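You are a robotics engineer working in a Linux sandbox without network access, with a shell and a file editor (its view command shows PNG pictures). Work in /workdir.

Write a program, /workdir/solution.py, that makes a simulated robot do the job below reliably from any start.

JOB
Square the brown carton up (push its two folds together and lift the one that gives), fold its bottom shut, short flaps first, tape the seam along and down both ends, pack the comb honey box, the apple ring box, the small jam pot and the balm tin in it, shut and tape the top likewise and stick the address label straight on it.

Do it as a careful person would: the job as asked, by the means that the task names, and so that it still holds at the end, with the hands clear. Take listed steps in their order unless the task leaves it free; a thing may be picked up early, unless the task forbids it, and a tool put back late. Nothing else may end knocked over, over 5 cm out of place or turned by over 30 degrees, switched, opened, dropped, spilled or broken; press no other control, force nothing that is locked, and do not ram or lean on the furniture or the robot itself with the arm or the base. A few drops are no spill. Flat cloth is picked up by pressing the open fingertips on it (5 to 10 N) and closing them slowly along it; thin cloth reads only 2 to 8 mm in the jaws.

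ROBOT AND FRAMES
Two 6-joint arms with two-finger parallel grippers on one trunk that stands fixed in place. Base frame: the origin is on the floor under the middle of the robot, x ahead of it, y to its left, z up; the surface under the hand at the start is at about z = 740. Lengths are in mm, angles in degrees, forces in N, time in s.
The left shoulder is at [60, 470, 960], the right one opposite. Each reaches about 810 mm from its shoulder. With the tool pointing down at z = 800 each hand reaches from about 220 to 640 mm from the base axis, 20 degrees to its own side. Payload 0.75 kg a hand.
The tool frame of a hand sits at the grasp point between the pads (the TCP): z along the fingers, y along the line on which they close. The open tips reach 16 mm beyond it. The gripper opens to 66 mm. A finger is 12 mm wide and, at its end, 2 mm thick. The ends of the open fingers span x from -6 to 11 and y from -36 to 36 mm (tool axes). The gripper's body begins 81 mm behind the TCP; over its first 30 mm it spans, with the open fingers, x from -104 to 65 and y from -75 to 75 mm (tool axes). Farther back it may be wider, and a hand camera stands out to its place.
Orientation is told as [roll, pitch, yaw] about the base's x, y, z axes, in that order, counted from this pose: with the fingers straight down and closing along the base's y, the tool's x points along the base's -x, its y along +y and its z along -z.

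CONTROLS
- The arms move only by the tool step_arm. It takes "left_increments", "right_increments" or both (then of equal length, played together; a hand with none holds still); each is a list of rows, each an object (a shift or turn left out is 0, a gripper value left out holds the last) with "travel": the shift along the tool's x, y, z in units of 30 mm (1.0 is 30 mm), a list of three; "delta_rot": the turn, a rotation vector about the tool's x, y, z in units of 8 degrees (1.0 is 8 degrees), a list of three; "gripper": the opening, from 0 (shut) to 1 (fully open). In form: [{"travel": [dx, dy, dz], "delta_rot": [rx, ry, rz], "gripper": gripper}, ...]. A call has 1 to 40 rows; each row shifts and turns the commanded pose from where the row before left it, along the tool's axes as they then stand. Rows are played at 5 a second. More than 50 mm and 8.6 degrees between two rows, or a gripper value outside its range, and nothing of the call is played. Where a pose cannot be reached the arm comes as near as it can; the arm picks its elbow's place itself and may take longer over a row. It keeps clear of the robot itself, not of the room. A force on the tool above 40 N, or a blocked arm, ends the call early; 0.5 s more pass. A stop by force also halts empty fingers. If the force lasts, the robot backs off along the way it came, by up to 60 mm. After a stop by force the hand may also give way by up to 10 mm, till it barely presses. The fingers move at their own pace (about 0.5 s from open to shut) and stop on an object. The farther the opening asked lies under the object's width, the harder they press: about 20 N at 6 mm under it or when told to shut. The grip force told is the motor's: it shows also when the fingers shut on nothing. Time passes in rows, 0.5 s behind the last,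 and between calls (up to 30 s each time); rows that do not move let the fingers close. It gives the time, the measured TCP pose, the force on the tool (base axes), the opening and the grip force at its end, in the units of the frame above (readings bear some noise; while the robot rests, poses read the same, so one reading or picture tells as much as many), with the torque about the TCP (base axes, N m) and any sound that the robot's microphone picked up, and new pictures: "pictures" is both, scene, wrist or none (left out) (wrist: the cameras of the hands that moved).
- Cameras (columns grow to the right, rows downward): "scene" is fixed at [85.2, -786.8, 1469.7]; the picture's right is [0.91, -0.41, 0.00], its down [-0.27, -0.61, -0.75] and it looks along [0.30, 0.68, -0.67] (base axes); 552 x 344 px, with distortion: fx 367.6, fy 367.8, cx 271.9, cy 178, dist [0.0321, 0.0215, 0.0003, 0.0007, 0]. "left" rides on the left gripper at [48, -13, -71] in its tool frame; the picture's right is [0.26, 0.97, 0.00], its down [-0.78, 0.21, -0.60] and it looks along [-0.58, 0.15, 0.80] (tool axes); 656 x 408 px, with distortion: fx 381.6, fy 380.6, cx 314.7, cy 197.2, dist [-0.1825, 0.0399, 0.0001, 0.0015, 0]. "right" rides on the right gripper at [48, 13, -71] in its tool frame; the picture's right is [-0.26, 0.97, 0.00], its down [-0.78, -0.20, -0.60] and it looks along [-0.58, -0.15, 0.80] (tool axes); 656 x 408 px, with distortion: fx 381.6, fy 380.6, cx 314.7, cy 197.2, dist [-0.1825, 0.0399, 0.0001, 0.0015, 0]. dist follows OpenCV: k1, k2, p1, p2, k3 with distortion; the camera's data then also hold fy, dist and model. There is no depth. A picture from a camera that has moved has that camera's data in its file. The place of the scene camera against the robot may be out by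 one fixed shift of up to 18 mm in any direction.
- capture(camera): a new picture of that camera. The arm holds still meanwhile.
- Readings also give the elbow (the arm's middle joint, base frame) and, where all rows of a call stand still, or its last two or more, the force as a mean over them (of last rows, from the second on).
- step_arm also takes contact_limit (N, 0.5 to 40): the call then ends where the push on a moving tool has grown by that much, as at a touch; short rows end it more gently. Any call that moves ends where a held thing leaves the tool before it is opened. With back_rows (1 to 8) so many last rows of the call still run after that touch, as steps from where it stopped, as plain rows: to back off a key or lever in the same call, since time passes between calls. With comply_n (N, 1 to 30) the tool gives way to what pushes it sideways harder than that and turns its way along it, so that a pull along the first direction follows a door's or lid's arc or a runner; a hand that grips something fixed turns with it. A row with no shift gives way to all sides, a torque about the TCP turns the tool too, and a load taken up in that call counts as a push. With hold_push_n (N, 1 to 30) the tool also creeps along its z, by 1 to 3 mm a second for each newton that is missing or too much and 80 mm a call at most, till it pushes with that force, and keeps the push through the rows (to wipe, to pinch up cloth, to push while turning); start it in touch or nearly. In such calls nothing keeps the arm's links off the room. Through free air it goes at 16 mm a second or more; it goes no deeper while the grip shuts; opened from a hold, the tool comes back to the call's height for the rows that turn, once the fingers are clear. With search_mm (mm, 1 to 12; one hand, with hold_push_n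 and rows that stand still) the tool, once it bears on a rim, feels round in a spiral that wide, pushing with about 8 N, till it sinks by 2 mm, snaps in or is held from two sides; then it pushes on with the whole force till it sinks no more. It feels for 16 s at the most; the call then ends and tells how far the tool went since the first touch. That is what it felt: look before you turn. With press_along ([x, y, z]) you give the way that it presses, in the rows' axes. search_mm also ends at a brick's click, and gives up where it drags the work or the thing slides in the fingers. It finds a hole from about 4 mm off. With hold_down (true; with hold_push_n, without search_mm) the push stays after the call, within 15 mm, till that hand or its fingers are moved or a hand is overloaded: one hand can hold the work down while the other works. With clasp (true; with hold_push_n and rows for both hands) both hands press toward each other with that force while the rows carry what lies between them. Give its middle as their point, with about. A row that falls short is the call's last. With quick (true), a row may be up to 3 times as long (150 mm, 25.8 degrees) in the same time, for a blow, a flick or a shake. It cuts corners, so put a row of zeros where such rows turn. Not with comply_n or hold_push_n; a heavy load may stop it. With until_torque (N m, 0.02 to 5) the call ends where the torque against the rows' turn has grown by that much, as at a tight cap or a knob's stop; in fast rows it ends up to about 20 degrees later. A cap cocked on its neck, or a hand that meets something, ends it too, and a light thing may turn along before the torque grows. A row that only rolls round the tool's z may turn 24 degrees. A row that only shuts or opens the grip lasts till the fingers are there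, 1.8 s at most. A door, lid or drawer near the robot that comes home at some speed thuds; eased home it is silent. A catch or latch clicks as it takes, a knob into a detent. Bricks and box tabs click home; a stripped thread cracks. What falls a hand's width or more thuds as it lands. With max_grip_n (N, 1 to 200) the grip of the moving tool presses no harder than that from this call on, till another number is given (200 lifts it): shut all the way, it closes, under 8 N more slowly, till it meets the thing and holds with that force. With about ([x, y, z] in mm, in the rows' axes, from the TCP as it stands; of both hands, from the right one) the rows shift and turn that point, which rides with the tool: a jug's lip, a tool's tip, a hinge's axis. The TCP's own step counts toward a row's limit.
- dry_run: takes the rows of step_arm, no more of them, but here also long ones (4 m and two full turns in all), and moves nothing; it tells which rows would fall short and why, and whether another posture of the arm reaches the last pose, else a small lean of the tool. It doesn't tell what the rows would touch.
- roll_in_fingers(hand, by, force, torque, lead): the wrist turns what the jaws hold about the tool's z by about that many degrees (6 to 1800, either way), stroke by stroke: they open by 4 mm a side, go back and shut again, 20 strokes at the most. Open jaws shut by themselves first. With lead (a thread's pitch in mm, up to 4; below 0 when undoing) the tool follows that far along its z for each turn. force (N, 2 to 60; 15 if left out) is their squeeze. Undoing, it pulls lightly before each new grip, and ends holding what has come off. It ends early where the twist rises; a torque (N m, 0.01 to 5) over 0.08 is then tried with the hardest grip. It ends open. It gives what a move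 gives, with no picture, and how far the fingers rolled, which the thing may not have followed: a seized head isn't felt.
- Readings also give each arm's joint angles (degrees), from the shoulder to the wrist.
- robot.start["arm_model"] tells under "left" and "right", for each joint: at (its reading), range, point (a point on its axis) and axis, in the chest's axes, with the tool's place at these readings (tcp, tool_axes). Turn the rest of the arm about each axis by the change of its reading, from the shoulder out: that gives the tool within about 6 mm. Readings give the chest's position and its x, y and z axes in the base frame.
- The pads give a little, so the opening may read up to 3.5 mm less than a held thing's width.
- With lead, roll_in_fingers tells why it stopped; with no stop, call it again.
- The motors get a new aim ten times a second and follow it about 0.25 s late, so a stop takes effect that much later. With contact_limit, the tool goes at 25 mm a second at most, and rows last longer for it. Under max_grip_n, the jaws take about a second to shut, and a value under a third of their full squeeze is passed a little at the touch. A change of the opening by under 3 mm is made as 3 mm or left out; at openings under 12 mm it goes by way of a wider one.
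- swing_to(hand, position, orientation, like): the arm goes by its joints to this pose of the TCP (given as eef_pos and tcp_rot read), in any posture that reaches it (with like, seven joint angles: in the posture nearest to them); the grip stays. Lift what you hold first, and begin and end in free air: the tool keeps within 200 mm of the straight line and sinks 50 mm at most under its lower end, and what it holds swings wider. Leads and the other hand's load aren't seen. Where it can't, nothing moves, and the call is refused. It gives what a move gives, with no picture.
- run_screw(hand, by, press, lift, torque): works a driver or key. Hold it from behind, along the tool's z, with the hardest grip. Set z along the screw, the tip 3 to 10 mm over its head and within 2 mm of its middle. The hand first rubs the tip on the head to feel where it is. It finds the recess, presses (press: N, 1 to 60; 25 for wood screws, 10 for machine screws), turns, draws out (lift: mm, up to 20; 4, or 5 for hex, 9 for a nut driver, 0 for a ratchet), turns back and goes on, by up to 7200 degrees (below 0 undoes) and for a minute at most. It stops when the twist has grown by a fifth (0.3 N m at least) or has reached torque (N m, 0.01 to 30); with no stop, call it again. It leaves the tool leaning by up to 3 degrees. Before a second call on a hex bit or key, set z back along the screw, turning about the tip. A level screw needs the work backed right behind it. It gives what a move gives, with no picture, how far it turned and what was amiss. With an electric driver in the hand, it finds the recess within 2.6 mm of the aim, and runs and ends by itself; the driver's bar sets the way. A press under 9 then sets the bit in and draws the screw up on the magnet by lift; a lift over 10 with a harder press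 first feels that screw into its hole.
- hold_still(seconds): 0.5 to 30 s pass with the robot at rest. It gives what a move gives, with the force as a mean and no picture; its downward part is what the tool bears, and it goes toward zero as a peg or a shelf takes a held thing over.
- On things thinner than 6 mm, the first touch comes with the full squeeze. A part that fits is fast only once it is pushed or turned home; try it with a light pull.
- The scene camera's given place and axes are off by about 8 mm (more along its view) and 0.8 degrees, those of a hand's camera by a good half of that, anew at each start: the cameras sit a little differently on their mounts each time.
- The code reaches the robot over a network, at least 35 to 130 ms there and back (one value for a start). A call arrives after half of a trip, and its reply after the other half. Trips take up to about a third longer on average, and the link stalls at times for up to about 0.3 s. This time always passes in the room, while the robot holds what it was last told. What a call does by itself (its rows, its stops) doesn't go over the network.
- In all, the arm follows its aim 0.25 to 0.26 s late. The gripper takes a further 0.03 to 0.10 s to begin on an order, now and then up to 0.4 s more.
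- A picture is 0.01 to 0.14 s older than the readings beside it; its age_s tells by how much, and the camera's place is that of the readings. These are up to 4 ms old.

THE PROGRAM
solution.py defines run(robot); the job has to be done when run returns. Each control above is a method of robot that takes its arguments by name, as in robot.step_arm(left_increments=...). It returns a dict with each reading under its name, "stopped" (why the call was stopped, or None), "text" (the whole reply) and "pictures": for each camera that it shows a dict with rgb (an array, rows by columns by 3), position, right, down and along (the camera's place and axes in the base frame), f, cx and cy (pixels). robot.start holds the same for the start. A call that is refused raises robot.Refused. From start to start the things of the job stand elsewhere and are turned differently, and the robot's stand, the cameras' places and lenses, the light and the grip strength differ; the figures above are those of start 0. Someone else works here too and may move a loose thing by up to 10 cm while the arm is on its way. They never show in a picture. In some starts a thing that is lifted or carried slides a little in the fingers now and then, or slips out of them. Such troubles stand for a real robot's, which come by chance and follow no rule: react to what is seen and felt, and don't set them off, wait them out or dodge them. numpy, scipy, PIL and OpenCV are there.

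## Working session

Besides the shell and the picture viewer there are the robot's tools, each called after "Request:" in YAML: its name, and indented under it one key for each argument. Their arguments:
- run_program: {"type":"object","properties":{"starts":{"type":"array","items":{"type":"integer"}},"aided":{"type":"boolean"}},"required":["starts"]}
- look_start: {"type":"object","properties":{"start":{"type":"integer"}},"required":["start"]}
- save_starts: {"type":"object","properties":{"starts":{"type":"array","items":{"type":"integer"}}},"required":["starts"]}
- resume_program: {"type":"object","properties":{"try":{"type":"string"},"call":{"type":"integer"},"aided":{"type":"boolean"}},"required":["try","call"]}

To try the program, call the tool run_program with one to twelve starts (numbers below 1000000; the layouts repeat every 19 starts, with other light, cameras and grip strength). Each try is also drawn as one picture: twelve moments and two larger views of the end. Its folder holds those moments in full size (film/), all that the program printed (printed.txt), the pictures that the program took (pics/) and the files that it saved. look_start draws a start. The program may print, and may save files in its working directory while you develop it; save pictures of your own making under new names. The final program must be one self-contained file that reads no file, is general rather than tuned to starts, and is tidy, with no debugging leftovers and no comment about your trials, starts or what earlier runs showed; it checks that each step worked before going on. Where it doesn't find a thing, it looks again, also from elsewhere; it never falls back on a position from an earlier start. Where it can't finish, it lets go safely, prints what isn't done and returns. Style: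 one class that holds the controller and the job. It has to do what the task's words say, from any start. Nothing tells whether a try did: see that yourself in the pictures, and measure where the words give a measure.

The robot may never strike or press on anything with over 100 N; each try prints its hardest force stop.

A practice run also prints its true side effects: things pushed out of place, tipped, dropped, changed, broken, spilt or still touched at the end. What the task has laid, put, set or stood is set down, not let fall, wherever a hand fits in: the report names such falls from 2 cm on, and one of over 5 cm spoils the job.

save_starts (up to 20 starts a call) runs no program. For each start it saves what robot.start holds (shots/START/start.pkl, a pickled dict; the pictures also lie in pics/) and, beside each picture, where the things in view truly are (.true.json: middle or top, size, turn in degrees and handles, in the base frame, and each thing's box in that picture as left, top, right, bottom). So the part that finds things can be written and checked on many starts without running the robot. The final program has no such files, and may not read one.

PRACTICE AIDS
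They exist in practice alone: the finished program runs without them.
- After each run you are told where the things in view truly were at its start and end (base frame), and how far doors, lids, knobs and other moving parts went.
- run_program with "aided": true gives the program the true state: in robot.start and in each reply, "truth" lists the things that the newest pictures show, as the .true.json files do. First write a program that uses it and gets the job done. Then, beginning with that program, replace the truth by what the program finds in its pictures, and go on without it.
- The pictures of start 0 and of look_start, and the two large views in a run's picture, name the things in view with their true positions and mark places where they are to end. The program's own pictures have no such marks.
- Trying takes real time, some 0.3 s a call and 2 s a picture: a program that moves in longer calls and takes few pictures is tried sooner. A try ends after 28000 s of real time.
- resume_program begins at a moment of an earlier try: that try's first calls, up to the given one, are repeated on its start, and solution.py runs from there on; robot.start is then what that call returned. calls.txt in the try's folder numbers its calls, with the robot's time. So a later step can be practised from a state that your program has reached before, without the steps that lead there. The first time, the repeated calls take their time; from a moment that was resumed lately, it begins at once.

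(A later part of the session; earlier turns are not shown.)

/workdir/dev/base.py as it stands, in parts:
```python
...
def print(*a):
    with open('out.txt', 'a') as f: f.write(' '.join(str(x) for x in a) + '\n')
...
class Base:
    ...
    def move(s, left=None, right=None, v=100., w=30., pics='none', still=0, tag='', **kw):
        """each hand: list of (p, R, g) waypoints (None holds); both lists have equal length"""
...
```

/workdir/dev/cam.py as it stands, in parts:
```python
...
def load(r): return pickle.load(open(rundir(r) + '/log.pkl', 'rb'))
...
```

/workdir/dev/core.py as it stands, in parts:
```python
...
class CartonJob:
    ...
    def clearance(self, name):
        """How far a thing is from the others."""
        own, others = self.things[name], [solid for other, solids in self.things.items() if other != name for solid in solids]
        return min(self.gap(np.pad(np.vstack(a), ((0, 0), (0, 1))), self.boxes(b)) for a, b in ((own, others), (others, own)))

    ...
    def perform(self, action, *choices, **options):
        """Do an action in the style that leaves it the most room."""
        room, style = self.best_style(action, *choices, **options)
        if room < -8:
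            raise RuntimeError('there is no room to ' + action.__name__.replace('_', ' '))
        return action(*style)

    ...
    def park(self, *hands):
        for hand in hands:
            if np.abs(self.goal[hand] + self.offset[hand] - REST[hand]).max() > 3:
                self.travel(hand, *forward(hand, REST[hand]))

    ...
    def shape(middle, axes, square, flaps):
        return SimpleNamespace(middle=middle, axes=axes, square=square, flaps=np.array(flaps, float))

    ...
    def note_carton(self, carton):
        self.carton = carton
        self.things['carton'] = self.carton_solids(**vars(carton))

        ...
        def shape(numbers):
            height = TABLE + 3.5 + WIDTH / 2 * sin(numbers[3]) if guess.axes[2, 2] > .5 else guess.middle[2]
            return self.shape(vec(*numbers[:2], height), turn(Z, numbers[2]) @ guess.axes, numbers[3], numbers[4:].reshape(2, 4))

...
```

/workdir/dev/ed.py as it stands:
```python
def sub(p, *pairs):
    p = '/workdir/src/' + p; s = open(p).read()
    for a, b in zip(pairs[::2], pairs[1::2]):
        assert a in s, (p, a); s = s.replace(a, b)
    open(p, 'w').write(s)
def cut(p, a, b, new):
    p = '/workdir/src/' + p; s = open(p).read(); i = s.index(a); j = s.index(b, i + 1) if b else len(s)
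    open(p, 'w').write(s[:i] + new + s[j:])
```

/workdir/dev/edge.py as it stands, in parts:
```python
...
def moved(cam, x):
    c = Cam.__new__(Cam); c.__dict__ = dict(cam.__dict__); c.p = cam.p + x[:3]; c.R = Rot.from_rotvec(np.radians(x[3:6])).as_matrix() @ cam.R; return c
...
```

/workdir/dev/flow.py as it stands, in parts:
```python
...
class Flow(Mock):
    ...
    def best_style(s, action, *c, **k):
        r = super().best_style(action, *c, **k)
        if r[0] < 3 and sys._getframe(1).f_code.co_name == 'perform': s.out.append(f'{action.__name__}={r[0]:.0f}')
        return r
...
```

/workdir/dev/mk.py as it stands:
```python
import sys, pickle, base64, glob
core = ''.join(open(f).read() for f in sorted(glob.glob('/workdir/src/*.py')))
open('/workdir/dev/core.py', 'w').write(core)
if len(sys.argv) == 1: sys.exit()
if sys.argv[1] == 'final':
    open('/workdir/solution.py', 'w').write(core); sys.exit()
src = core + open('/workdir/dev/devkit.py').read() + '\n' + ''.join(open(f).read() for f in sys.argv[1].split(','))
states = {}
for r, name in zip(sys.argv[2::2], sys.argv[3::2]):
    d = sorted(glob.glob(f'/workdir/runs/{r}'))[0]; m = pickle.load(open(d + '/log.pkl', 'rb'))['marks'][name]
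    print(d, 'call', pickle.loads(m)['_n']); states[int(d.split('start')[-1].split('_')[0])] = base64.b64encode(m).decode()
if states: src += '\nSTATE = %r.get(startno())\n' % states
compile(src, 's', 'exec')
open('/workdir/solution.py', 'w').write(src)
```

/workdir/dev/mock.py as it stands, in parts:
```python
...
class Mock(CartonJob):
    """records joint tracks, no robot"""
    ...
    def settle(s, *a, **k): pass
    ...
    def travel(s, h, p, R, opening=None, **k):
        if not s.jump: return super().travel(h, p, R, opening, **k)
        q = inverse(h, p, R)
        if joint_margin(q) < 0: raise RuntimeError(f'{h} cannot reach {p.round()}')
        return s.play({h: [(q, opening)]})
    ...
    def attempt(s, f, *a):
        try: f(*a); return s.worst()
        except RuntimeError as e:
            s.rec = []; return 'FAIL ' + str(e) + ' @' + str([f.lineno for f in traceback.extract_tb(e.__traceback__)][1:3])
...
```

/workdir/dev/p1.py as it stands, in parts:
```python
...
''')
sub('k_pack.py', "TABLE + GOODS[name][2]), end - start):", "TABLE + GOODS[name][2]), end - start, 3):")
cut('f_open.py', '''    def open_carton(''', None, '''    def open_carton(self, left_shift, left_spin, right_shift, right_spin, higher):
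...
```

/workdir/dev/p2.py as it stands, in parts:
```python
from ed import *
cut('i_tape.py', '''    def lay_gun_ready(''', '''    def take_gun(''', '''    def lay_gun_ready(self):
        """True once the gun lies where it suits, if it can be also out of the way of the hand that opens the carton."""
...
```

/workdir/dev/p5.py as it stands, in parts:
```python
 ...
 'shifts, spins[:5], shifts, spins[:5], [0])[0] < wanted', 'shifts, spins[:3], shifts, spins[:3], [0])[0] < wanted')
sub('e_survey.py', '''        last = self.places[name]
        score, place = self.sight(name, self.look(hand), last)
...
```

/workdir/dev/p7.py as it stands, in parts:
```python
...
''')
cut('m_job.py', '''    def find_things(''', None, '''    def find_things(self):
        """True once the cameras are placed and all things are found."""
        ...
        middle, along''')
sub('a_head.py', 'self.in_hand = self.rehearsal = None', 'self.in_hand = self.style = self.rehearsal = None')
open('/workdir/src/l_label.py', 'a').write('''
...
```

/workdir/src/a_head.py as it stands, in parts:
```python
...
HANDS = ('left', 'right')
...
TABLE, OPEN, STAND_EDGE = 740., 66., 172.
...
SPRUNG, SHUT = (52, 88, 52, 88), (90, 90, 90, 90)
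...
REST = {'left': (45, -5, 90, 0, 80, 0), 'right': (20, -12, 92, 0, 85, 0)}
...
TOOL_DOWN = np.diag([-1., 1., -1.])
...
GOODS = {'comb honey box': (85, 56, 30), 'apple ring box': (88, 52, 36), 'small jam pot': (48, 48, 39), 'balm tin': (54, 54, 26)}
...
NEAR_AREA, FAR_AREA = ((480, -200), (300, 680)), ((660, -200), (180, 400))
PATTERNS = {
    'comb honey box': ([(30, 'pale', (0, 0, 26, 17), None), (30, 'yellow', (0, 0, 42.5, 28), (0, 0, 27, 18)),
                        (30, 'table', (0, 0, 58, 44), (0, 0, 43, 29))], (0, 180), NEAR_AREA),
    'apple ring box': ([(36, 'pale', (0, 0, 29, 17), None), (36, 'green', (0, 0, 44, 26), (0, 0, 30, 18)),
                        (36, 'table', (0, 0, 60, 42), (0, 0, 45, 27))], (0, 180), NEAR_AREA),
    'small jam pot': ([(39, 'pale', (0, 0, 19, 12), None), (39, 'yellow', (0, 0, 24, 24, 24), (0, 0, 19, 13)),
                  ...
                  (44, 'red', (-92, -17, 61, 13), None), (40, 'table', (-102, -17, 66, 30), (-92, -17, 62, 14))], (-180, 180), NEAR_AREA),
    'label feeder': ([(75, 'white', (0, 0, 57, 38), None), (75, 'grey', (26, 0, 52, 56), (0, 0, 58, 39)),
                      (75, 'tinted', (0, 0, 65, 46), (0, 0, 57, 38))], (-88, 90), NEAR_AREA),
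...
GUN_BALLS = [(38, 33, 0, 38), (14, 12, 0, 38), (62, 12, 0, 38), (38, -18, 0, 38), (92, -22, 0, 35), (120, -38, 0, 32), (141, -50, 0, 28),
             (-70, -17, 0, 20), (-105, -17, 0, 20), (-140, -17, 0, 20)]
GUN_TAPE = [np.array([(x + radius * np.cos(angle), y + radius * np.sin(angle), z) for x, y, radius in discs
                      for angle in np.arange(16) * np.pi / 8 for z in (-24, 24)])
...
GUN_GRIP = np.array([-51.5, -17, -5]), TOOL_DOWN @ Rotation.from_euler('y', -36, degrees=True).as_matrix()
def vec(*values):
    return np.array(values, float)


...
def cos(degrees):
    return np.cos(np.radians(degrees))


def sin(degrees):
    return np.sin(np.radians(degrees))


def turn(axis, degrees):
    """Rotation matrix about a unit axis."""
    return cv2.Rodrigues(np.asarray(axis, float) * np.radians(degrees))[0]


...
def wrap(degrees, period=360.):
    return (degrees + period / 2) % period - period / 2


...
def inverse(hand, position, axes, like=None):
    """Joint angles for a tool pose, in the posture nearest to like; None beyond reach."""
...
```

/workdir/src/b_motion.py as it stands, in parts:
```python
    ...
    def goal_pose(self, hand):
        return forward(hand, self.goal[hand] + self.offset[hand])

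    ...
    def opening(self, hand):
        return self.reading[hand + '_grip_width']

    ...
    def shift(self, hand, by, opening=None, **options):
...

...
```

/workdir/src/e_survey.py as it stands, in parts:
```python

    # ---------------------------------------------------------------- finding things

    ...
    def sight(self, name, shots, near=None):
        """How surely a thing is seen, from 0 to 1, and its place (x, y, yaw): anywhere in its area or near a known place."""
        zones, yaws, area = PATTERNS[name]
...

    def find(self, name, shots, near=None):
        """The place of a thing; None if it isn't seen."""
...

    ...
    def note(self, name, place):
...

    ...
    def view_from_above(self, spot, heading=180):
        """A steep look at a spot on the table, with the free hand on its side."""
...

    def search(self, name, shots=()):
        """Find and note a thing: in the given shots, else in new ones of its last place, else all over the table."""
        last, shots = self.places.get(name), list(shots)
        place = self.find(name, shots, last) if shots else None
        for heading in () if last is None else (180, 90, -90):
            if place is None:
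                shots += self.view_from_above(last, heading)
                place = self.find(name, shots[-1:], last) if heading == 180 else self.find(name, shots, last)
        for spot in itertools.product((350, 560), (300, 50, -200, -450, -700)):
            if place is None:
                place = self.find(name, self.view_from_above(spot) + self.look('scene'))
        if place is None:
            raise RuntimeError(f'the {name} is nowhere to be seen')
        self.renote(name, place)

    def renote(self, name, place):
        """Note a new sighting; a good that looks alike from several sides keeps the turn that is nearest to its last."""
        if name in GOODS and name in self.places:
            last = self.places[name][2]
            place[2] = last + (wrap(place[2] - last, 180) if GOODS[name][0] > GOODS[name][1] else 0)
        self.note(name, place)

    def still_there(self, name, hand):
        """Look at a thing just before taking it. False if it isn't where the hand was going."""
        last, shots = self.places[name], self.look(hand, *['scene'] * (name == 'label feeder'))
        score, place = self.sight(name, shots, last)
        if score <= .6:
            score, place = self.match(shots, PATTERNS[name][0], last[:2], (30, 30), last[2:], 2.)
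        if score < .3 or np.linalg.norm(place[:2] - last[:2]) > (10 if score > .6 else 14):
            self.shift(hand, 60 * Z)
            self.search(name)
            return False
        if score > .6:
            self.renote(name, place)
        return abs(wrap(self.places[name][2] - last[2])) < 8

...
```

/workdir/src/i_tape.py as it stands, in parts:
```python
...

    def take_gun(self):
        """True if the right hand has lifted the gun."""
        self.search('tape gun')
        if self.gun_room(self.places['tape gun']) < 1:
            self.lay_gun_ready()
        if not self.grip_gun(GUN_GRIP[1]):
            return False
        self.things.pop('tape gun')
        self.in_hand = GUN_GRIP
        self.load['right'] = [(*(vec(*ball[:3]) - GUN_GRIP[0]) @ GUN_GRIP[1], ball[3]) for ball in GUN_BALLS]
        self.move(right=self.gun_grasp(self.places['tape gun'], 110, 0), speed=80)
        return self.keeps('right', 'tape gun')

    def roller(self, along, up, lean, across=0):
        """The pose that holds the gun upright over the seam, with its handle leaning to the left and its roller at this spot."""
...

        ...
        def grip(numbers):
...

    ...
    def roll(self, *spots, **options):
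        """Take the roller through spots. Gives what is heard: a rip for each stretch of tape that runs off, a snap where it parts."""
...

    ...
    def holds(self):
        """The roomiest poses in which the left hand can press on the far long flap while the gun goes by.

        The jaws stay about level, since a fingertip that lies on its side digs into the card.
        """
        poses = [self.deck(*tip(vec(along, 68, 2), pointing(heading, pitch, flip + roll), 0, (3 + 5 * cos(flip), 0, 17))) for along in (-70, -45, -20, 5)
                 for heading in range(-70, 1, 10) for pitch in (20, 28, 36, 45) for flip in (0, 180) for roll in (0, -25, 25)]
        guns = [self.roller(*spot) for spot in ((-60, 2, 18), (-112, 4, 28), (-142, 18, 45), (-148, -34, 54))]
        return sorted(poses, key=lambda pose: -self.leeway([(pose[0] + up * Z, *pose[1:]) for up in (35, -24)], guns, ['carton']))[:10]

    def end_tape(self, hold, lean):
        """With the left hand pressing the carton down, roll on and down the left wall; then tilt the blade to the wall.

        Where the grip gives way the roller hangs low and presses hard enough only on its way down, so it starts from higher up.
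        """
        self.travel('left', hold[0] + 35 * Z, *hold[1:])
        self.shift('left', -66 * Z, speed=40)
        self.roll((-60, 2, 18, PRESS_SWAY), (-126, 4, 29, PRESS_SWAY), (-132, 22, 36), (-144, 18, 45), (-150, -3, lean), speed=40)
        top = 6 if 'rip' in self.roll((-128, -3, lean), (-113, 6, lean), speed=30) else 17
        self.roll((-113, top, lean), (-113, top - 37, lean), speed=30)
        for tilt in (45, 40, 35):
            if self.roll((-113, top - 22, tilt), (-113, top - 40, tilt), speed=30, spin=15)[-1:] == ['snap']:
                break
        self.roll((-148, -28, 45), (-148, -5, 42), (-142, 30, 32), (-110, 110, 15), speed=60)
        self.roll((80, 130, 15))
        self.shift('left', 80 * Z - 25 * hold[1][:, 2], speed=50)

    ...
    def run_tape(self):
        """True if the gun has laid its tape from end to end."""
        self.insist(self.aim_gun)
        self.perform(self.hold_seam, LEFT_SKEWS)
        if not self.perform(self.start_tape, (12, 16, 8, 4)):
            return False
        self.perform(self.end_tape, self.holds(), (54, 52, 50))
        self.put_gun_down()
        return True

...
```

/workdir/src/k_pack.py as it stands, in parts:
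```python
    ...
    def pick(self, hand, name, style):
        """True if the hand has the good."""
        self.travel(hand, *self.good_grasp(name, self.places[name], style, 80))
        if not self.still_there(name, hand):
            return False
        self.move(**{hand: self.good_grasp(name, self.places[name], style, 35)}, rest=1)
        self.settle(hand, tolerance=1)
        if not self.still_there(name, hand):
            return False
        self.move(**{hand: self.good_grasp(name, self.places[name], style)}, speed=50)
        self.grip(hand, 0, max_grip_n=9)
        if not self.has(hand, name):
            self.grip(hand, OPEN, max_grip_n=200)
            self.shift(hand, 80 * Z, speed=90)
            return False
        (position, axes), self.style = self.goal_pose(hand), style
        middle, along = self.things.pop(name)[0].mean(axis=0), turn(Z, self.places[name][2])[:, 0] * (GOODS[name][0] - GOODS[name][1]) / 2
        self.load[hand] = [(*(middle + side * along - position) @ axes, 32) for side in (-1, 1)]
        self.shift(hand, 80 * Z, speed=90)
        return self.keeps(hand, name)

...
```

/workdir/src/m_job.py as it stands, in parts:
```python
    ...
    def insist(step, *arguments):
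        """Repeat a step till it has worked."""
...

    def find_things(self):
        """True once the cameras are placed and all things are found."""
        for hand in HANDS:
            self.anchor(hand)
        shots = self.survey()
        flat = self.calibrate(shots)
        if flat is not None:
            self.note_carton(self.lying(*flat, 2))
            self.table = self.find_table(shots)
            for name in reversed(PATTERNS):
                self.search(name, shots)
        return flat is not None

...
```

View /workdir/v/m.png

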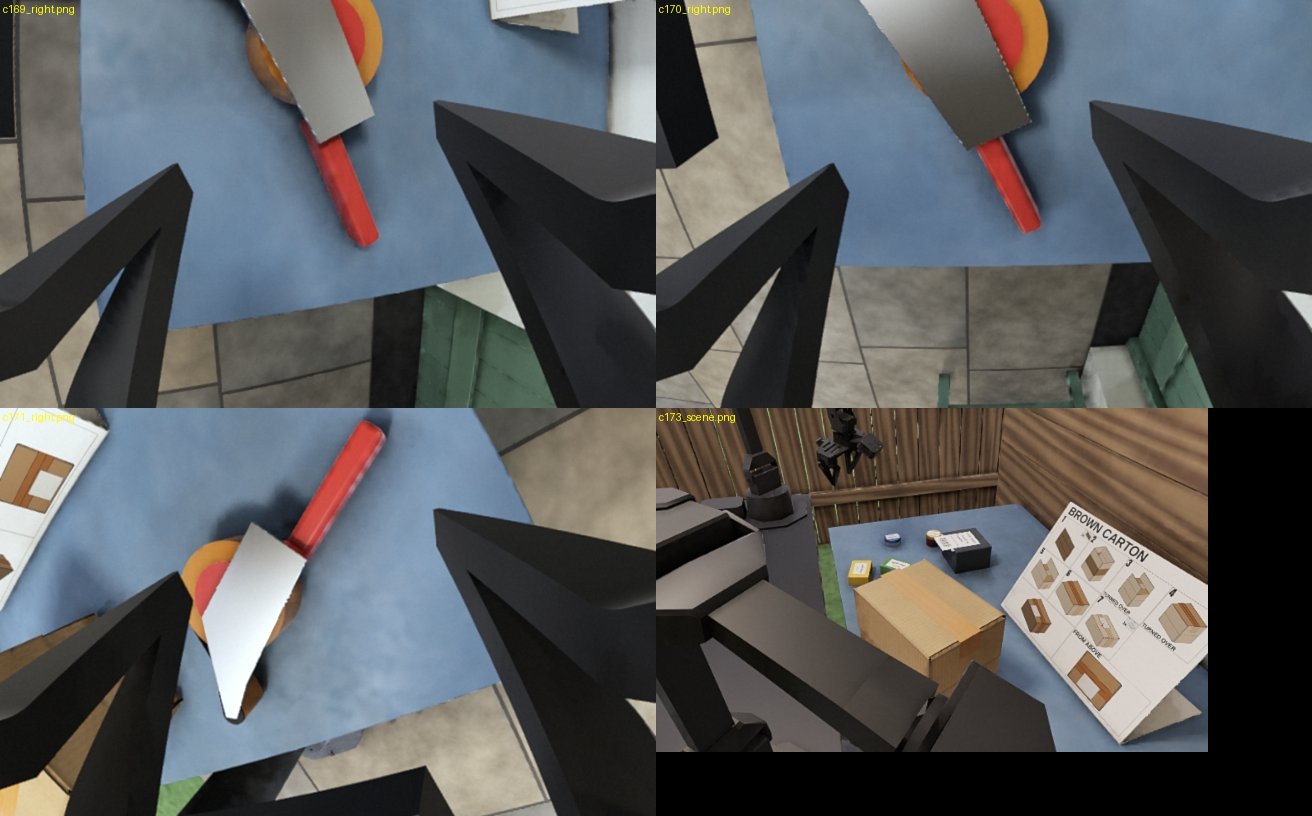

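View /workdir/runs/072_start120/film.png

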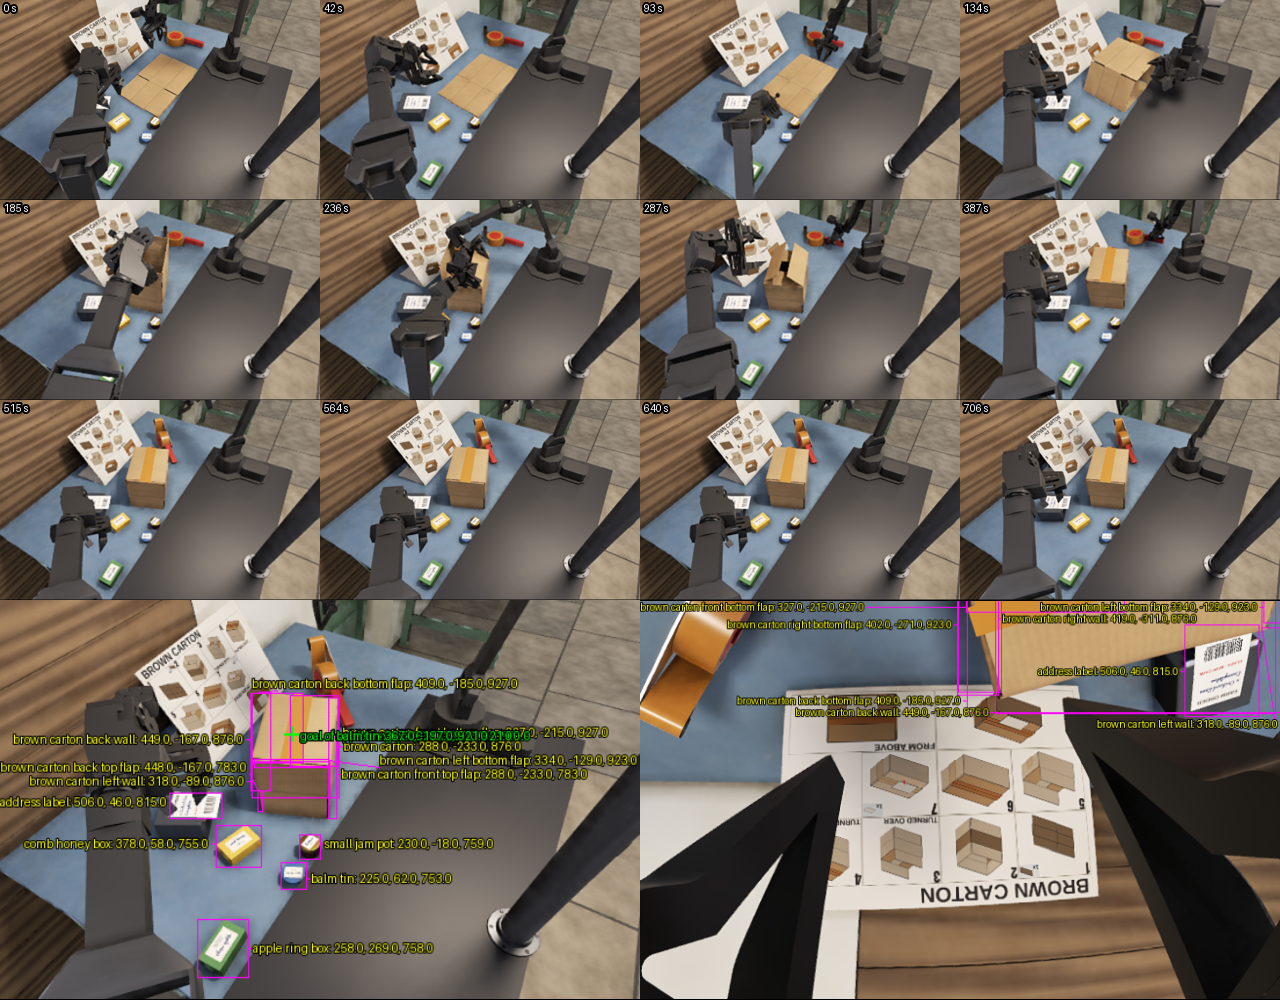

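```bash
cd /workdir/dev; cp -r ../src /workdir/src_072; cat > x.py <<'E'
from ed import *
sub('i_tape.py',
 "(-132, 22, 36), (-144, 18, 45), (-150, -3, lean), speed=40)", "(-132, 22, 35), (-144, 18, 41), (-149, -3, 45), speed=40)",
 "self.roll((-128, -3, lean), (-113, 6, lean), speed=30) else 17", "self.roll((-128, -3, lean - 4), (-113, 6, lean), speed=30) else 17",
 "(-142, 18, 45), (-148, -34, 54))]", "(-142, 18, 41), (-148, -28, 45), (-113, -31, 54))]",
 "self.holds(), (54, 52, 50))", "self.holds(), (54, 51, 48))",
 '''    def take_gun(self):
''', '''    def turn_gun_over(self, slant, flip, side, yaw):
        """Take the fallen gun by its handle's end. Tip it off its edge; or else let it hang and lay it down on its other face."""
        fallen, laid = self.places['tape gun'], vec(*TURNING_PLACE, yaw)

        def at(place, ahead, up, slant, flip, opening=0, roll=0):
            axes = turn(Z, place[2]) @ turn(X, roll) @ turn(Y, -slant) @ TOOL_DOWN @ turn(Z, flip)
            return vec(*place[:2], TABLE + 22 + up) + turn(Z, place[2]) @ vec(ahead - 130, -17, 0), axes, opening

        self.travel('right', *at(fallen, 0, 110, slant, flip, OPEN))
        self.things.pop('tape gun')
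        self.move(right=at(fallen, 0, 45, slant, flip, OPEN), rest=1)
        self.settle('right')
        self.move(right=at(fallen, 0, 0, slant, flip, OPEN), speed=60)
        self.grip('right', 0)
        flat = 17 < self.opening('right') < 25
        if self.rehearsal or not flat:
            self.move(right=at(fallen, 0, 25, slant, flip, 0, side), speed=40, spin=20)
            self.grip('right', OPEN)
            self.move(right=[at(fallen, -45, 45, slant, flip, OPEN, side), at(fallen, -45, 130, slant, flip, OPEN)], speed=60)
        if self.rehearsal or flat:
            self.move(right=[at(fallen, 20, 150, slant, flip), at(fallen, 100, 330, 0, flip)], speed=80)
            self.load['right'] = GUN_HANGING
            self.travel('right', *at(laid, 275, 330, 0, flip + 180))
            self.load['right'] = []
            self.move(right=[at(laid, 275, 290, 30, flip + 180)]
                      + [at(laid, 275 * cos(rise), 255 * sin(rise), 30, flip + 180) for rise in range(80, -1, -20)], speed=60, rest=1)
            self.grip('right', OPEN)
            self.move(right=at(laid, 0, 110, 30, flip + 180, OPEN), speed=80)
            self.places['tape gun'] = laid

    def recover_gun(self):
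        """Find the gun after a fall. True if it lies hub side up; otherwise it is turned over."""
        shots = self.search('tape gun', look='gun handle')
        score, place = self.sight('tape gun', shots, self.places['tape gun'])
        if score > .65:
            self.note('tape gun', place)
        else:
            self.perform(self.turn_gun_over, (20, 0, 35), (0, 180), (40, -40), (80, 60, 100, 40))
        return score > .65

    def take_gun(self):
''')
sub('a_head.py',
 "    'label feeder': ([(75,", "    'gun handle': ([(36, 'red', (-92, -17, 61, 13), None), (36, 'table', (-112, -17, 62, 36), (-92, -17, 66, 18))], (-180, 180), NEAR_AREA),\n    'label feeder': ([(75,",
 "GUN_TAPE = [", "GUN_HANGING, TURNING_PLACE = [(0, 0, 70, 30), (0, 0, 165, 70), (0, 0, 230, 65)], (400., -610.)\nGUN_TAPE = [")
sub('m_job.py', "for name in reversed(PATTERNS):", "for name in ('leaflet', 'label feeder', 'tape gun', *reversed(GOODS)):")
sub('k_pack.py', '''        self.grip(hand, OPEN, max_grip_n=200)
        self.search(name)
        return False
''', '''        self.grip(hand, OPEN, max_grip_n=200)
        if name in GOODS:
            self.search(name)
        else:
            self.insist(self.recover_gun)
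        return False
''')
cut('e_survey.py', '    def search(', '    def renote(', '''    def search(self, name, shots=(), look=None):
        """Find and note a thing: in the given shots, else in new ones of its last place, else all over the table. Gives the shots."""
        last, shots, look = self.places.get(name), list(shots), look or name
        place = self.find(look, shots, last) if shots else None
        for heading in () if last is None else (180, 90, -90):
            if place is None:
                shots = (shots if heading != 180 else []) + self.view_from_above(last, heading)
                place = self.find(look, shots, last)
        for spot in itertools.product((350, 560), (300, 50, -200, -450, -700)[::1 if name in GOODS else -1]):
            if place is None:
                shots = self.view_from_above(spot) + self.look('scene')
                place = self.find(look, shots)
        if place is None:
            raise RuntimeError(f'the {name} is nowhere to be seen')
        self.renote(name, place)
        return shots

''')
cut('e_survey.py', '        if score < .3 or np.linalg', '    # -------', '''        near = score > .3 and np.linalg.norm(place[:2] - last[:2]) < (10 if score > .6 else 14)
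        if near and score > .6:
            self.renote(name, place)
        return near and abs(wrap(self.places[name][2] - last[2])) < 8 or self.found_unmoved(name, hand, last)

    def found_unmoved(self, name, hand, last):
        """Take a better look at a thing that seems to have moved. True, with the hand back in place, if it hasn't."""
        (position, axes), opening = self.goal_pose(hand), self.opening(hand)
        self.shift(hand, 60 * Z)
        self.search(name)
        if np.linalg.norm(self.places[name][:2] - last[:2]) > 5 or abs(wrap(self.places[name][2] - last[2])) > 4:
            return False
        self.park(HANDS[hand == 'left'])
        self.travel(hand, position + 60 * Z, axes, min(opening, OPEN))
        self.shift(hand, -60 * Z, speed=90, rest=1)
        return True

''')
E
python3 x.py; python3 mk.py; cat mock.py fake.py try.sh; grep -n "search(" ../src/*.py
```

```text
from lib import *
import traceback
class Mock(CartonJob):
    """records joint tracks, no robot"""
    def __init__(s):
        s.load = {h: [] for h in HANDS}; s.stand = s.boxes([block(*part) for part in STAND]); s.in_hand = GUN_GRIP
        s.offset = {h: np.zeros(6) for h in HANDS}; s.goal = {h: vec(*REST[h]) for h in HANDS}; s.reading = {h + '_grip_width': 66 for h in HANDS}; s.things = {}; s.rec = []; s.tag = ''; s.jump = True; s.rehearsal = None; s.goods = {}
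    def read_joints(s, h): return s.goal[h]
    def settle(s, *a, **k): pass
    def mark(s, n): pass
    def travel(s, h, p, R, opening=None, **k):
        if not s.jump: return super().travel(h, p, R, opening, **k)
        q = inverse(h, p, R)
        if joint_margin(q) < 0: raise RuntimeError(f'{h} cannot reach {p.round()}')
        return s.play({h: [(q, opening)]})
    def play(s, tracks, **k):
        if s.rehearsal: return s.rehearse_rows(tracks)
        line = next((f.name for f in traceback.extract_stack()[::-1] if f.name not in ('play', 'move', 'move_both', 'travel', 'shift', 'grip', 'move_joints', 'roll')), 0)
        for step in zip(*tracks.values()):
            for h, (q, o) in zip(tracks, step):
                s.goal[h] = q
                if o is not None: s.reading[h + '_grip_width'] = o
            s.rec.append((line, dict(s.goal), {h: s.opening(h) for h in HANDS}, list(tracks), {h: list(s.load[h]) for h in HANDS}, dict(s.things)))
        return True
    def worst(s, every=2):
        W = {}; keep = s.load
        for line, Q, O, moved, load, things in s.rec[::every]:
            s.load = load; B = {h: s.arm_balls(h, Q[h], O[h]) for h in HANDS}; a, b = B.values()
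            v = {'apart': (np.linalg.norm(a[:, None, :3] - b[None, :, :3], axis=2) - a[:, 3:] - b[:, 3]).min() - 20}
            for h in moved:
                q = Q[h]; c = h[0]; v.update({c + 'lim': joint_margin(q) - 3, c + 'q3': q[2] - 22, c + 'q5': q[4] - 10, c + 'stand': s.gap(B[h], s.stand) - 38, c + 'table': (B[h][8:21, 2] - B[h][8:21, 3]).min() - TABLE - 5})
                for n, so in things.items():
                    if n != 'carton': v[c + n[:9]] = s.gap(B[h], s.boxes(so))
            for k, x in v.items():
                if k not in W or x < W[k][0]: W[k] = (x, line)
        s.load = keep; s.rec = []
        return ' '.join(f'{k}={x:.0f}@{l}' for k, (x, l) in sorted(W.items(), key=lambda i: i[1][0]) if x < 15)
    def attempt(s, f, *a):
        try: f(*a); return s.worst()
        except RuntimeError as e:
            s.rec = []; return 'FAIL ' + str(e) + ' @' + str([f.lineno for f in traceback.extract_tb(e.__traceback__)][1:3])
def standing(c, yaw, dz, flaps=0):
    s = Mock(); s.note_carton(s.shape(vec(*c, dz - 51), turn(Z, yaw) @ turn(X, -90), 90, [[flaps] * 4, [0 if dz > 900 else 90] * 4])); return s
from lay import layouts
LAY = layouts()
def furnish(s, k, skip=()):
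    for n, t in LAY[k].items():
        if n in ('comb honey box', 'apple ring box', 'small jam pot', 'balm tin', 'label feeder', 'red tape gun', 'address label', 'leaflet') and n not in skip:
            h = vec(*t['size']) / 2 + .5; s.things[n] = [vec(*t['centre']) + block(*[(-a, a) for a in h]) @ turn(Z, t['yaw']).T]
            if n == 'leaflet': s.things[n] = [vec(*t['centre']) + block((-210, 210), (-20, 0), (-160, 165)) @ (turn(Z, t['yaw']) @ turn(X, -33)).T]
            if n == 'red tape gun': del s.things[n]; s.things['tape gun'] = [vec(*t['centre']) + b @ turn(Z, t['yaw']).T for b in (block((-17, 93), (-48, 63), (-29, 31)), block((93, 154), (-63, 5), (-29, 29)), block((-154, -17), (-30, -4), (-29, 20)))]
    return s
def why(s, h, p):
    q = inverse(h, *p[:2])
    if q is None: return 'far'
    b = s.arm_balls(h, q, p[2] if len(p) > 2 and p[2] is not None else 66)
    v = dict(lim=joint_margin(q) - 3, q3=q[2] - 22, q5=q[4] - 10, stand=s.gap(b, s.stand) - 38, table=(b[8:21, 2] - b[8:21, 3]).min() - TABLE - 5)
    for k, so in s.things.items():
        g = [s.gap(x[None], s.boxes(so)) for x in b]; v[f'{k[:9]}#{np.argmin(g)}'] = min(g)
    return ' '.join(f'{k}={x:.0f}' for k, x in sorted(v.items(), key=lambda i: i[1]) if x < 15)
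def handpts(pose, n=9):
    """surface samples of the true finger shape and the body"""
    p, R, o = pose; P = []
    for z in np.linspace(17, -66, 28):
        t = min(17 - z, 62); x0, x1 = -2 - .356 * t, 8 + .204 * t; y0, y1 = .095 * t, 1.8 + .425 * t
        P += [(x, sd * (o / 2 + y), z) for x in np.linspace(x0, x1, 4) for y in (y0, y1) for sd in (-1, 1)]
    for b in (((-27, 27), (-76, 76), (-66, -100)), ((-104, 65), (-32, 32), (-70, -140))): P += list(block(*[np.linspace(*r, n) for r in b]))
    return np.c_[p + np.array(P) @ R.T, np.zeros(len(P))]
"""kinematic dry run of solution.py: python3 fake.py runglob call"""
import sys, os, pickle, glob, numpy as np, cv2, runpy, shutil
from core import *
d = sorted(glob.glob('/workdir/runs/' + sys.argv[1]))[0]; D = pickle.load(open(d + '/log.pkl', 'rb')); L = [l for l in D['log'] if l['n'] == int(sys.argv[2])][0]
k = d.split('start')[-1]; w = f'/tmp/fake_start{k}'; shutil.rmtree(w, ignore_errors=True); os.makedirs(w); os.chdir(w)
pics = {x['args'][0]: x['args'][1] for x in pickle.load(open('/workdir/runs/011_start24/log.pkl', 'rb'))['shots']}
for x in [x for x in D["shots"] if x["args"][1]["rgb"] is not None]:
    if x['n'] <= L['n'] or x['args'][0] not in pics: pics[x['args'][0]] = x['args'][1]
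class Robot:
    class Refused(Exception): pass
    def __init__(s):
        s.r = {k: v for l in D['log'] if l['n'] <= L['n'] for k, v in l['rep'].items()}; s.r['pictures'] = pics; s.r['text'] = ''; s.r['stopped'] = None; s.start = dict(s.r)
        s.P = {h: (vec(*s.r[h + '_eef_pos']), Rotation.from_euler('xyz', s.r[h + '_tcp_rot'], degrees=True).as_matrix() @ TOOL_DOWN) for h in HANDS}
        if 'aim' in L: s.P = dict(L['aim'])
    def out(s):
        for h in HANDS:
            q = inverse(h, *s.P[h], vec(*s.r[h + '_joint angles'])[[0, 1, 3, 4, 5, 6]]); q = q - CartonJob.lead(SimpleNamespace(in_hand=None), h, q, 0); p, R = forward(h, q)
            s.r[h + '_eef_pos'] = p.tolist(); s.r[h + '_tcp_rot'] = Rotation.from_matrix(R @ TOOL_DOWN).as_euler('xyz', degrees=True).tolist(); s.r[h + '_joint angles'] = list(np.insert(q, 2, 0))
        return dict(s.r)
    def step_arm(s, **kw):
        for h in HANDS:
            for row in kw.get(h + '_increments', []):
                p, R = s.P[h]; s.P[h] = p + R @ vec(*row['travel']) * 30, R @ turn(vec(*row.get('delta_rot', (0, 0, 0))), 8)
                if 'gripper' in row: s.r[h + '_grip_width'] = row['gripper'] * 66
        s.r['clock'] += .5 + .2 * max(len(kw.get(h + '_increments', [])) for h in HANDS); return s.out()
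    def swing_to(s, hand, position, orientation, like=None):
        s.P[hand] = vec(*position), Rotation.from_euler('xyz', orientation, degrees=True).as_matrix() @ TOOL_DOWN; return s.out()
    def __getattr__(s, n): return lambda **kw: s.out()
runpy.run_path('/workdir/solution.py')['run'](Robot())
print(''.join(l[:200] for l in open('out.txt') if not l.startswith('#') or '-v' in sys.argv))
#!/bin/bash
# try.sh eN.py run mark [-v]: build from a mark and dry-run offline
cd /workdir/dev; o=$(python3 mk.py $1 "$2" $3) || exit; echo $o; python3 fake.py "$2" ${o##* } $4 | grep -v '^$'
../src/b_motion.py:92:            slipped = re.search(r'row (\d+).*held thing', self.reading['stopped'] or '')
../src/e_survey.py:108:    def search(self, name, shots=(), look=None):
../src/e_survey.py:147:        self.search(name)
../src/i_tape.py:44:            self.search('tape gun')
../src/i_tape.py:96:        shots = self.search('tape gun', look='gun handle')
../src/i_tape.py:106:        self.search('tape gun')
../src/k_pack.py:98:            self.search(name)
../src/l_label.py:55:        self.search('label feeder')
../src/m_job.py:20:                self.search(name, shots)
```

```bash
cd /workdir/dev; cat > x.py <<'E'
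from ed import *
sub('i_tape.py', "*at(fallen, 0, 110, slant, flip, OPEN))", "*at(fallen, 0, 170, slant, flip, OPEN))")
E
python3 x.py; python3 mk.py; cat > t83.py <<'E'
from flow import *
def one(k):
    cv2.setNumThreads(1); rng = np.random.default_rng(k); out = []
    for i in range(5):
        s = Flow(k); s.note_carton(s.shape(vec(372, -200, 876), turn(Z, -69) @ turn(X, -90), 90, [SPRUNG, [0] * 4])); s.goal = {h: vec(*REST[h]) for h in HANDS}
        while True:
            p = vec(rng.uniform(330, 500), rng.uniform(-680, -470), rng.uniform(-180, 180)); s.note('tape gun', p)
            if s.clearance('tape gun') > 0 and np.vstack(s.things['tape gun'])[:, 0].min() > 200: break
        t = time.process_time(); r, st = s.best_style(s.turn_gun_over, (20, 0, 35), (0, 180), (40, -40), (80, 60, 100, 40))
        s.grip = lambda h, o, **k: Mock.grip(s, h, 22 if o == 0 else o)
        o = s.attempt(s.turn_gun_over, *st); del s.grip; h = vec(*p[:2], 0) + turn(Z, p[2]) @ vec(-130, -17, 0)
        s.note('tape gun', s.places['tape gun']); o2 = s.attempt(s.lay_gun_ready)
        out.append(f'{k} {p.round()} end {h[:2].round()} room {r:.0f} {st} {o} | {o2} {s.out} {time.process_time() - t:.0f}s')
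    return '\n'.join(out)
for o in Pool(2).imap(one, range(0, 19, 3)): print(o, flush=True)
E
python3 t83.py; cat > t84.py <<'E'
from flow import *
def one(a):
    k, mid, yaw, z = a; cv2.setNumThreads(1)
    s = Flow(k); s.note_carton(s.shape(vec(*mid, z), turn(Z, yaw) @ turn(X, -90), 90, [SHUT, [0] * 4])); s.goal = {h: vec(*REST[h]) for h in HANDS}
    s.things.pop('tape gun'); s.in_hand = GUN_GRIP[0] + (-1, 1, -2), turn(vec(-1, -3, -1), 1) @ GUN_GRIP[1]; s.load['right'] = [(*(vec(*ball[:3]) - GUN_GRIP[0]) @ GUN_GRIP[1], ball[3]) for ball in GUN_BALLS]
    s.goal['right'] = inverse('right', *s.roller(0, 2, 15)[:2]); s.reading['right_grip_width'] = 22
    r, st = s.best_style(s.end_tape, s.holds(), (54, 51, 48)); return f'{a} room {r:.0f} lean {st[1]} {s.attempt(s.end_tape, *st)}'
for o in Pool(2).imap(one, [(k, m, y, z) for k, z in ((8, 876), (9, 793)) for m in ((375, -203), (368, -179), (385, -175), (360, -170), (360, -220), (390, -225)) for y in (-73, -65)]): print(o, flush=True)
E
python3 t84.py
```

```text
0 [ 438. -623. -165.] end [ 560. -574.] room -47 [0, 180, 40, 80]  |  [] 0s
0 [ 433. -527.   16.] end [ 313. -578.] room 16 [0, 0, 40, 80]  |  [] 0s
0 [ 476. -673.   83.] end [ 476. -804.] room -inf [20, 0, 40, 80] rlim=6@turn_gun_over rq3=12@turn_gun_over |  [] 0s
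0 [ 360. -499.   15.] end [ 239. -549.] room -3 [0, 180, 40, 80] rstand=-3@<lambda> rq5=8@<lambda> |  [] 0s
0 [ 381. -591. -170.] end [ 506. -551.] room -0 [0, 180, -40, 80] rgun handl=12@turn_gun_over |  [] 0s
3 [ 345. -630.  108.] end [ 402. -748.] room 12 [0, 0, 40, 80]  |  [] 0s
3 [ 429. -660.  -24.] end [ 303. -623.] room 18 [0, 0, 40, 80]  |  [] 0s
3 [ 411. -646.   84.] end [ 416. -777.] room -inf [0, 0, 40, 80]  |  [] 0s
3 [ 403. -557.   86.] end [ 410. -688.] room 13 [0, 0, 40, 80]  |  [] 0s
3 [ 493. -620.   53.] end [ 429. -735.] room 2 [20, 0, 40, 80]  |  [] 0s
6 [ 421. -608.  -47.] end [ 321. -524.] room 15 [0, 0, -40, 80]  |  [] 0s
6 [ 394. -473.   48.] end [ 319. -580.] room 19 [20, 0, 40, 80]  |  [] 0s
6 [ 351. -669.  126.] end [ 441. -764.] room 21 [0, 180, -40, 80]  |  [] 0s
6 [ 463. -670. -105.] end [ 481. -540.] room -16 [20, 180, 40, 80] rgun handl=-16@turn_gun_over |  [] 0s
6 [ 477. -651.  -22.] end [ 350. -618.] room 22 [0, 0, 40, 80]  |  [] 0s
9 [ 478. -620.   37.] end [ 385. -712.] room 17 [20, 0, 40, 80]  |  [] 0s
9 [ 462. -530.  150.] end [ 583. -581.] room -inf [0, 0, 40, 80] rlim=10@turn_gun_over rgun handl=12@turn_gun_over |  [] 0s
9 [ 476. -487. -170.] end [ 602. -449.] room -51 [0, 180, 40, 80] rgun handl=-51@turn_gun_over rleaflet=-1@turn_gun_over rlim=14@turn_gun_over |  [] 0s
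9 [ 404. -578. -157.] end [ 517. -511.] room -34 [0, 0, -40, 80] rgun handl=-8@turn_gun_over |  [] 1s
9 [ 463. -614.   74.] end [ 444. -743.] room -inf [0, 0, 40, 80]  |  [] 0s
12 [ 373. -481. -112.] end [ 405. -354.] room 22 [20, 180, 40, 80]  |  [] 0s
12 [ 360. -607.  -97.] end [ 359. -475.] room 19 [20, 180, 40, 80]  |  [] 0s
12 [ 444. -656.  143.] end [ 558. -721.] room -inf [0, 0, 40, 80] rlim=3@turn_gun_over |  [] 0s
12 [ 476. -679.   15.] end [ 355. -729.] room 19 [20, 0, 40, 80]  |  [] 0s
12 [ 407. -582.  154.] end [ 531. -624.] room 15 [0, 180, -40, 80]  |  [] 0s
15 [ 448. -509.  -56.] end [ 361. -410.] room 19 [20, 0, -40, 80]  |  [] 1s
15 [ 452. -607.  -15.] end [ 322. -589.] room 18 [0, 0, 40, 80]  |  [] 0s
15 [ 496. -516.  124.] end [ 582. -615.] room -inf [0, 0, 40, 80] rgun handl=9@turn_gun_over rlim=11@turn_gun_over |  [] 0s
15 [ 424. -482. -173.] end [ 552. -450.] room -50 [0, 180, -40, 80] rgun handl=-50@turn_gun_over rlim=14@turn_gun_over |  [] 0s
15 [ 481. -598.  -97.] end [ 479. -467.] room -25 [35, 180, 40, 80] rgun handl=-32@turn_gun_over |  [] 0s
18 [ 398. -529.  -79.] end [ 356. -405.] room 22 [20, 0, -40, 80]  |  [] 0s
18 [ 344. -476.   23.] end [ 231. -543.] room -12 [0, 180, 40, 80] rstand=-4@turn_gun_over rq5=7@turn_gun_over |  [] 0s
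18 [ 440. -559.   -9.] end [ 308. -556.] room 15 [0, 0, 40, 80] rq5=15@<lambda> |  [] 0s
18 [ 351. -614.   85.] end [ 356. -745.] room 16 [0, 0, 40, 80]  |  [] 0s
18 [ 334. -525.   62.] end [ 289. -648.] room 22 [20, 0, 40, 80]  |  [] 0s
(8, (375, -203), -73, 876) room 3 lean 51 rq3=4@end_tape llim=12@end_tape rlim=13@end_tape
(8, (375, -203), -65, 876) room 2 lean 54 rlim=2@end_tape
(8, (368, -179), -73, 876) room -inf lean 54 FAIL the right arm cannot reach [ 307.   46. 1120.] @[1610, 20]
(8, (368, -179), -65, 876) room 6 lean 54 rlim=7@end_tape
(8, (385, -175), -73, 876) room -inf lean 54 FAIL the right arm cannot reach [ 325.   44. 1122.] @[1610, 20]
(8, (385, -175), -65, 876) room 4 lean 54 rlim=5@end_tape
(8, (360, -170), -73, 876) room -inf lean 54 FAIL the right arm cannot reach [ 300.   49. 1122.] @[1610, 20]
(8, (360, -170), -65, 876) room 8 lean 54 rlim=8@end_tape rq3=12@end_tape
(8, (360, -220), -73, 876) room 12 lean 54 apart=11@end_tape llim=12@end_tape rlim=13@end_tape
(8, (360, -220), -65, 876) room 1 lean 54 rlim=1@end_tape
(8, (390, -225), -73, 876) room 8 lean 54 apart=-1@end_tape rlim=8@end_tape llim=12@end_tape
(8, (390, -225), -65, 876) room -inf lean 54 FAIL the right arm cannot reach [ 423. -279. 1253.] @[1617, 20]
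(9, (375, -203), -73, 793) room 3 lean 54 apart=2@end_tape llim=3@end_tape
(9, (375, -203), -65, 793) room 9 lean 54 apart=5@end_tape llim=10@end_tape rlim=10@end_tape ltable=11@end_tape
(9, (368, -179), -73, 793) room 7 lean 51 apart=3@end_tape rq3=7@end_tape llim=7@end_tape llabel fee=9@end_tape rlim=10@end_tape
(9, (368, -179), -65, 793) room 10 lean 54 apart=5@end_tape ltable=11@end_tape llim=13@end_tape
(9, (385, -175), -73, 793) room -4 lean 51 rq3=-3@end_tape apart=-1@end_tape llabel fee=4@end_tape llim=5@end_tape rlim=5@end_tape
(9, (385, -175), -65, 793) room 10 lean 54 apart=5@end_tape ltable=11@end_tape llabel fee=11@end_tape llim=12@end_tape rlim=13@end_tape
(9, (360, -170), -73, 793) room -inf lean 54 FAIL the right arm cannot reach [ 290.   82. 1003.] @[1610, 20]
(9, (360, -170), -65, 793) room 12 lean 54 apart=6@end_tape llabel fee=12@end_tape llim=14@end_tape
(9, (360, -220), -73, 793) room 8 lean 54 apart=-1@end_tape llim=8@end_tape llabel fee=8@end_tape
(9, (360, -220), -65, 793) room 8 lean 54 rlim=9@end_tape apart=11@end_tape llim=11@end_tape llabel fee=13@end_tape
(9, (390, -225), -73, 793) room 3 lean 54 apart=-1@end_tape llim=3@end_tape llabel fee=3@end_tape
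(9, (390, -225), -65, 793) room 3 lean 54 apart=-0@end_tape rlim=3@end_tape llabel fee=7@end_tape llim=9@end_tape
```

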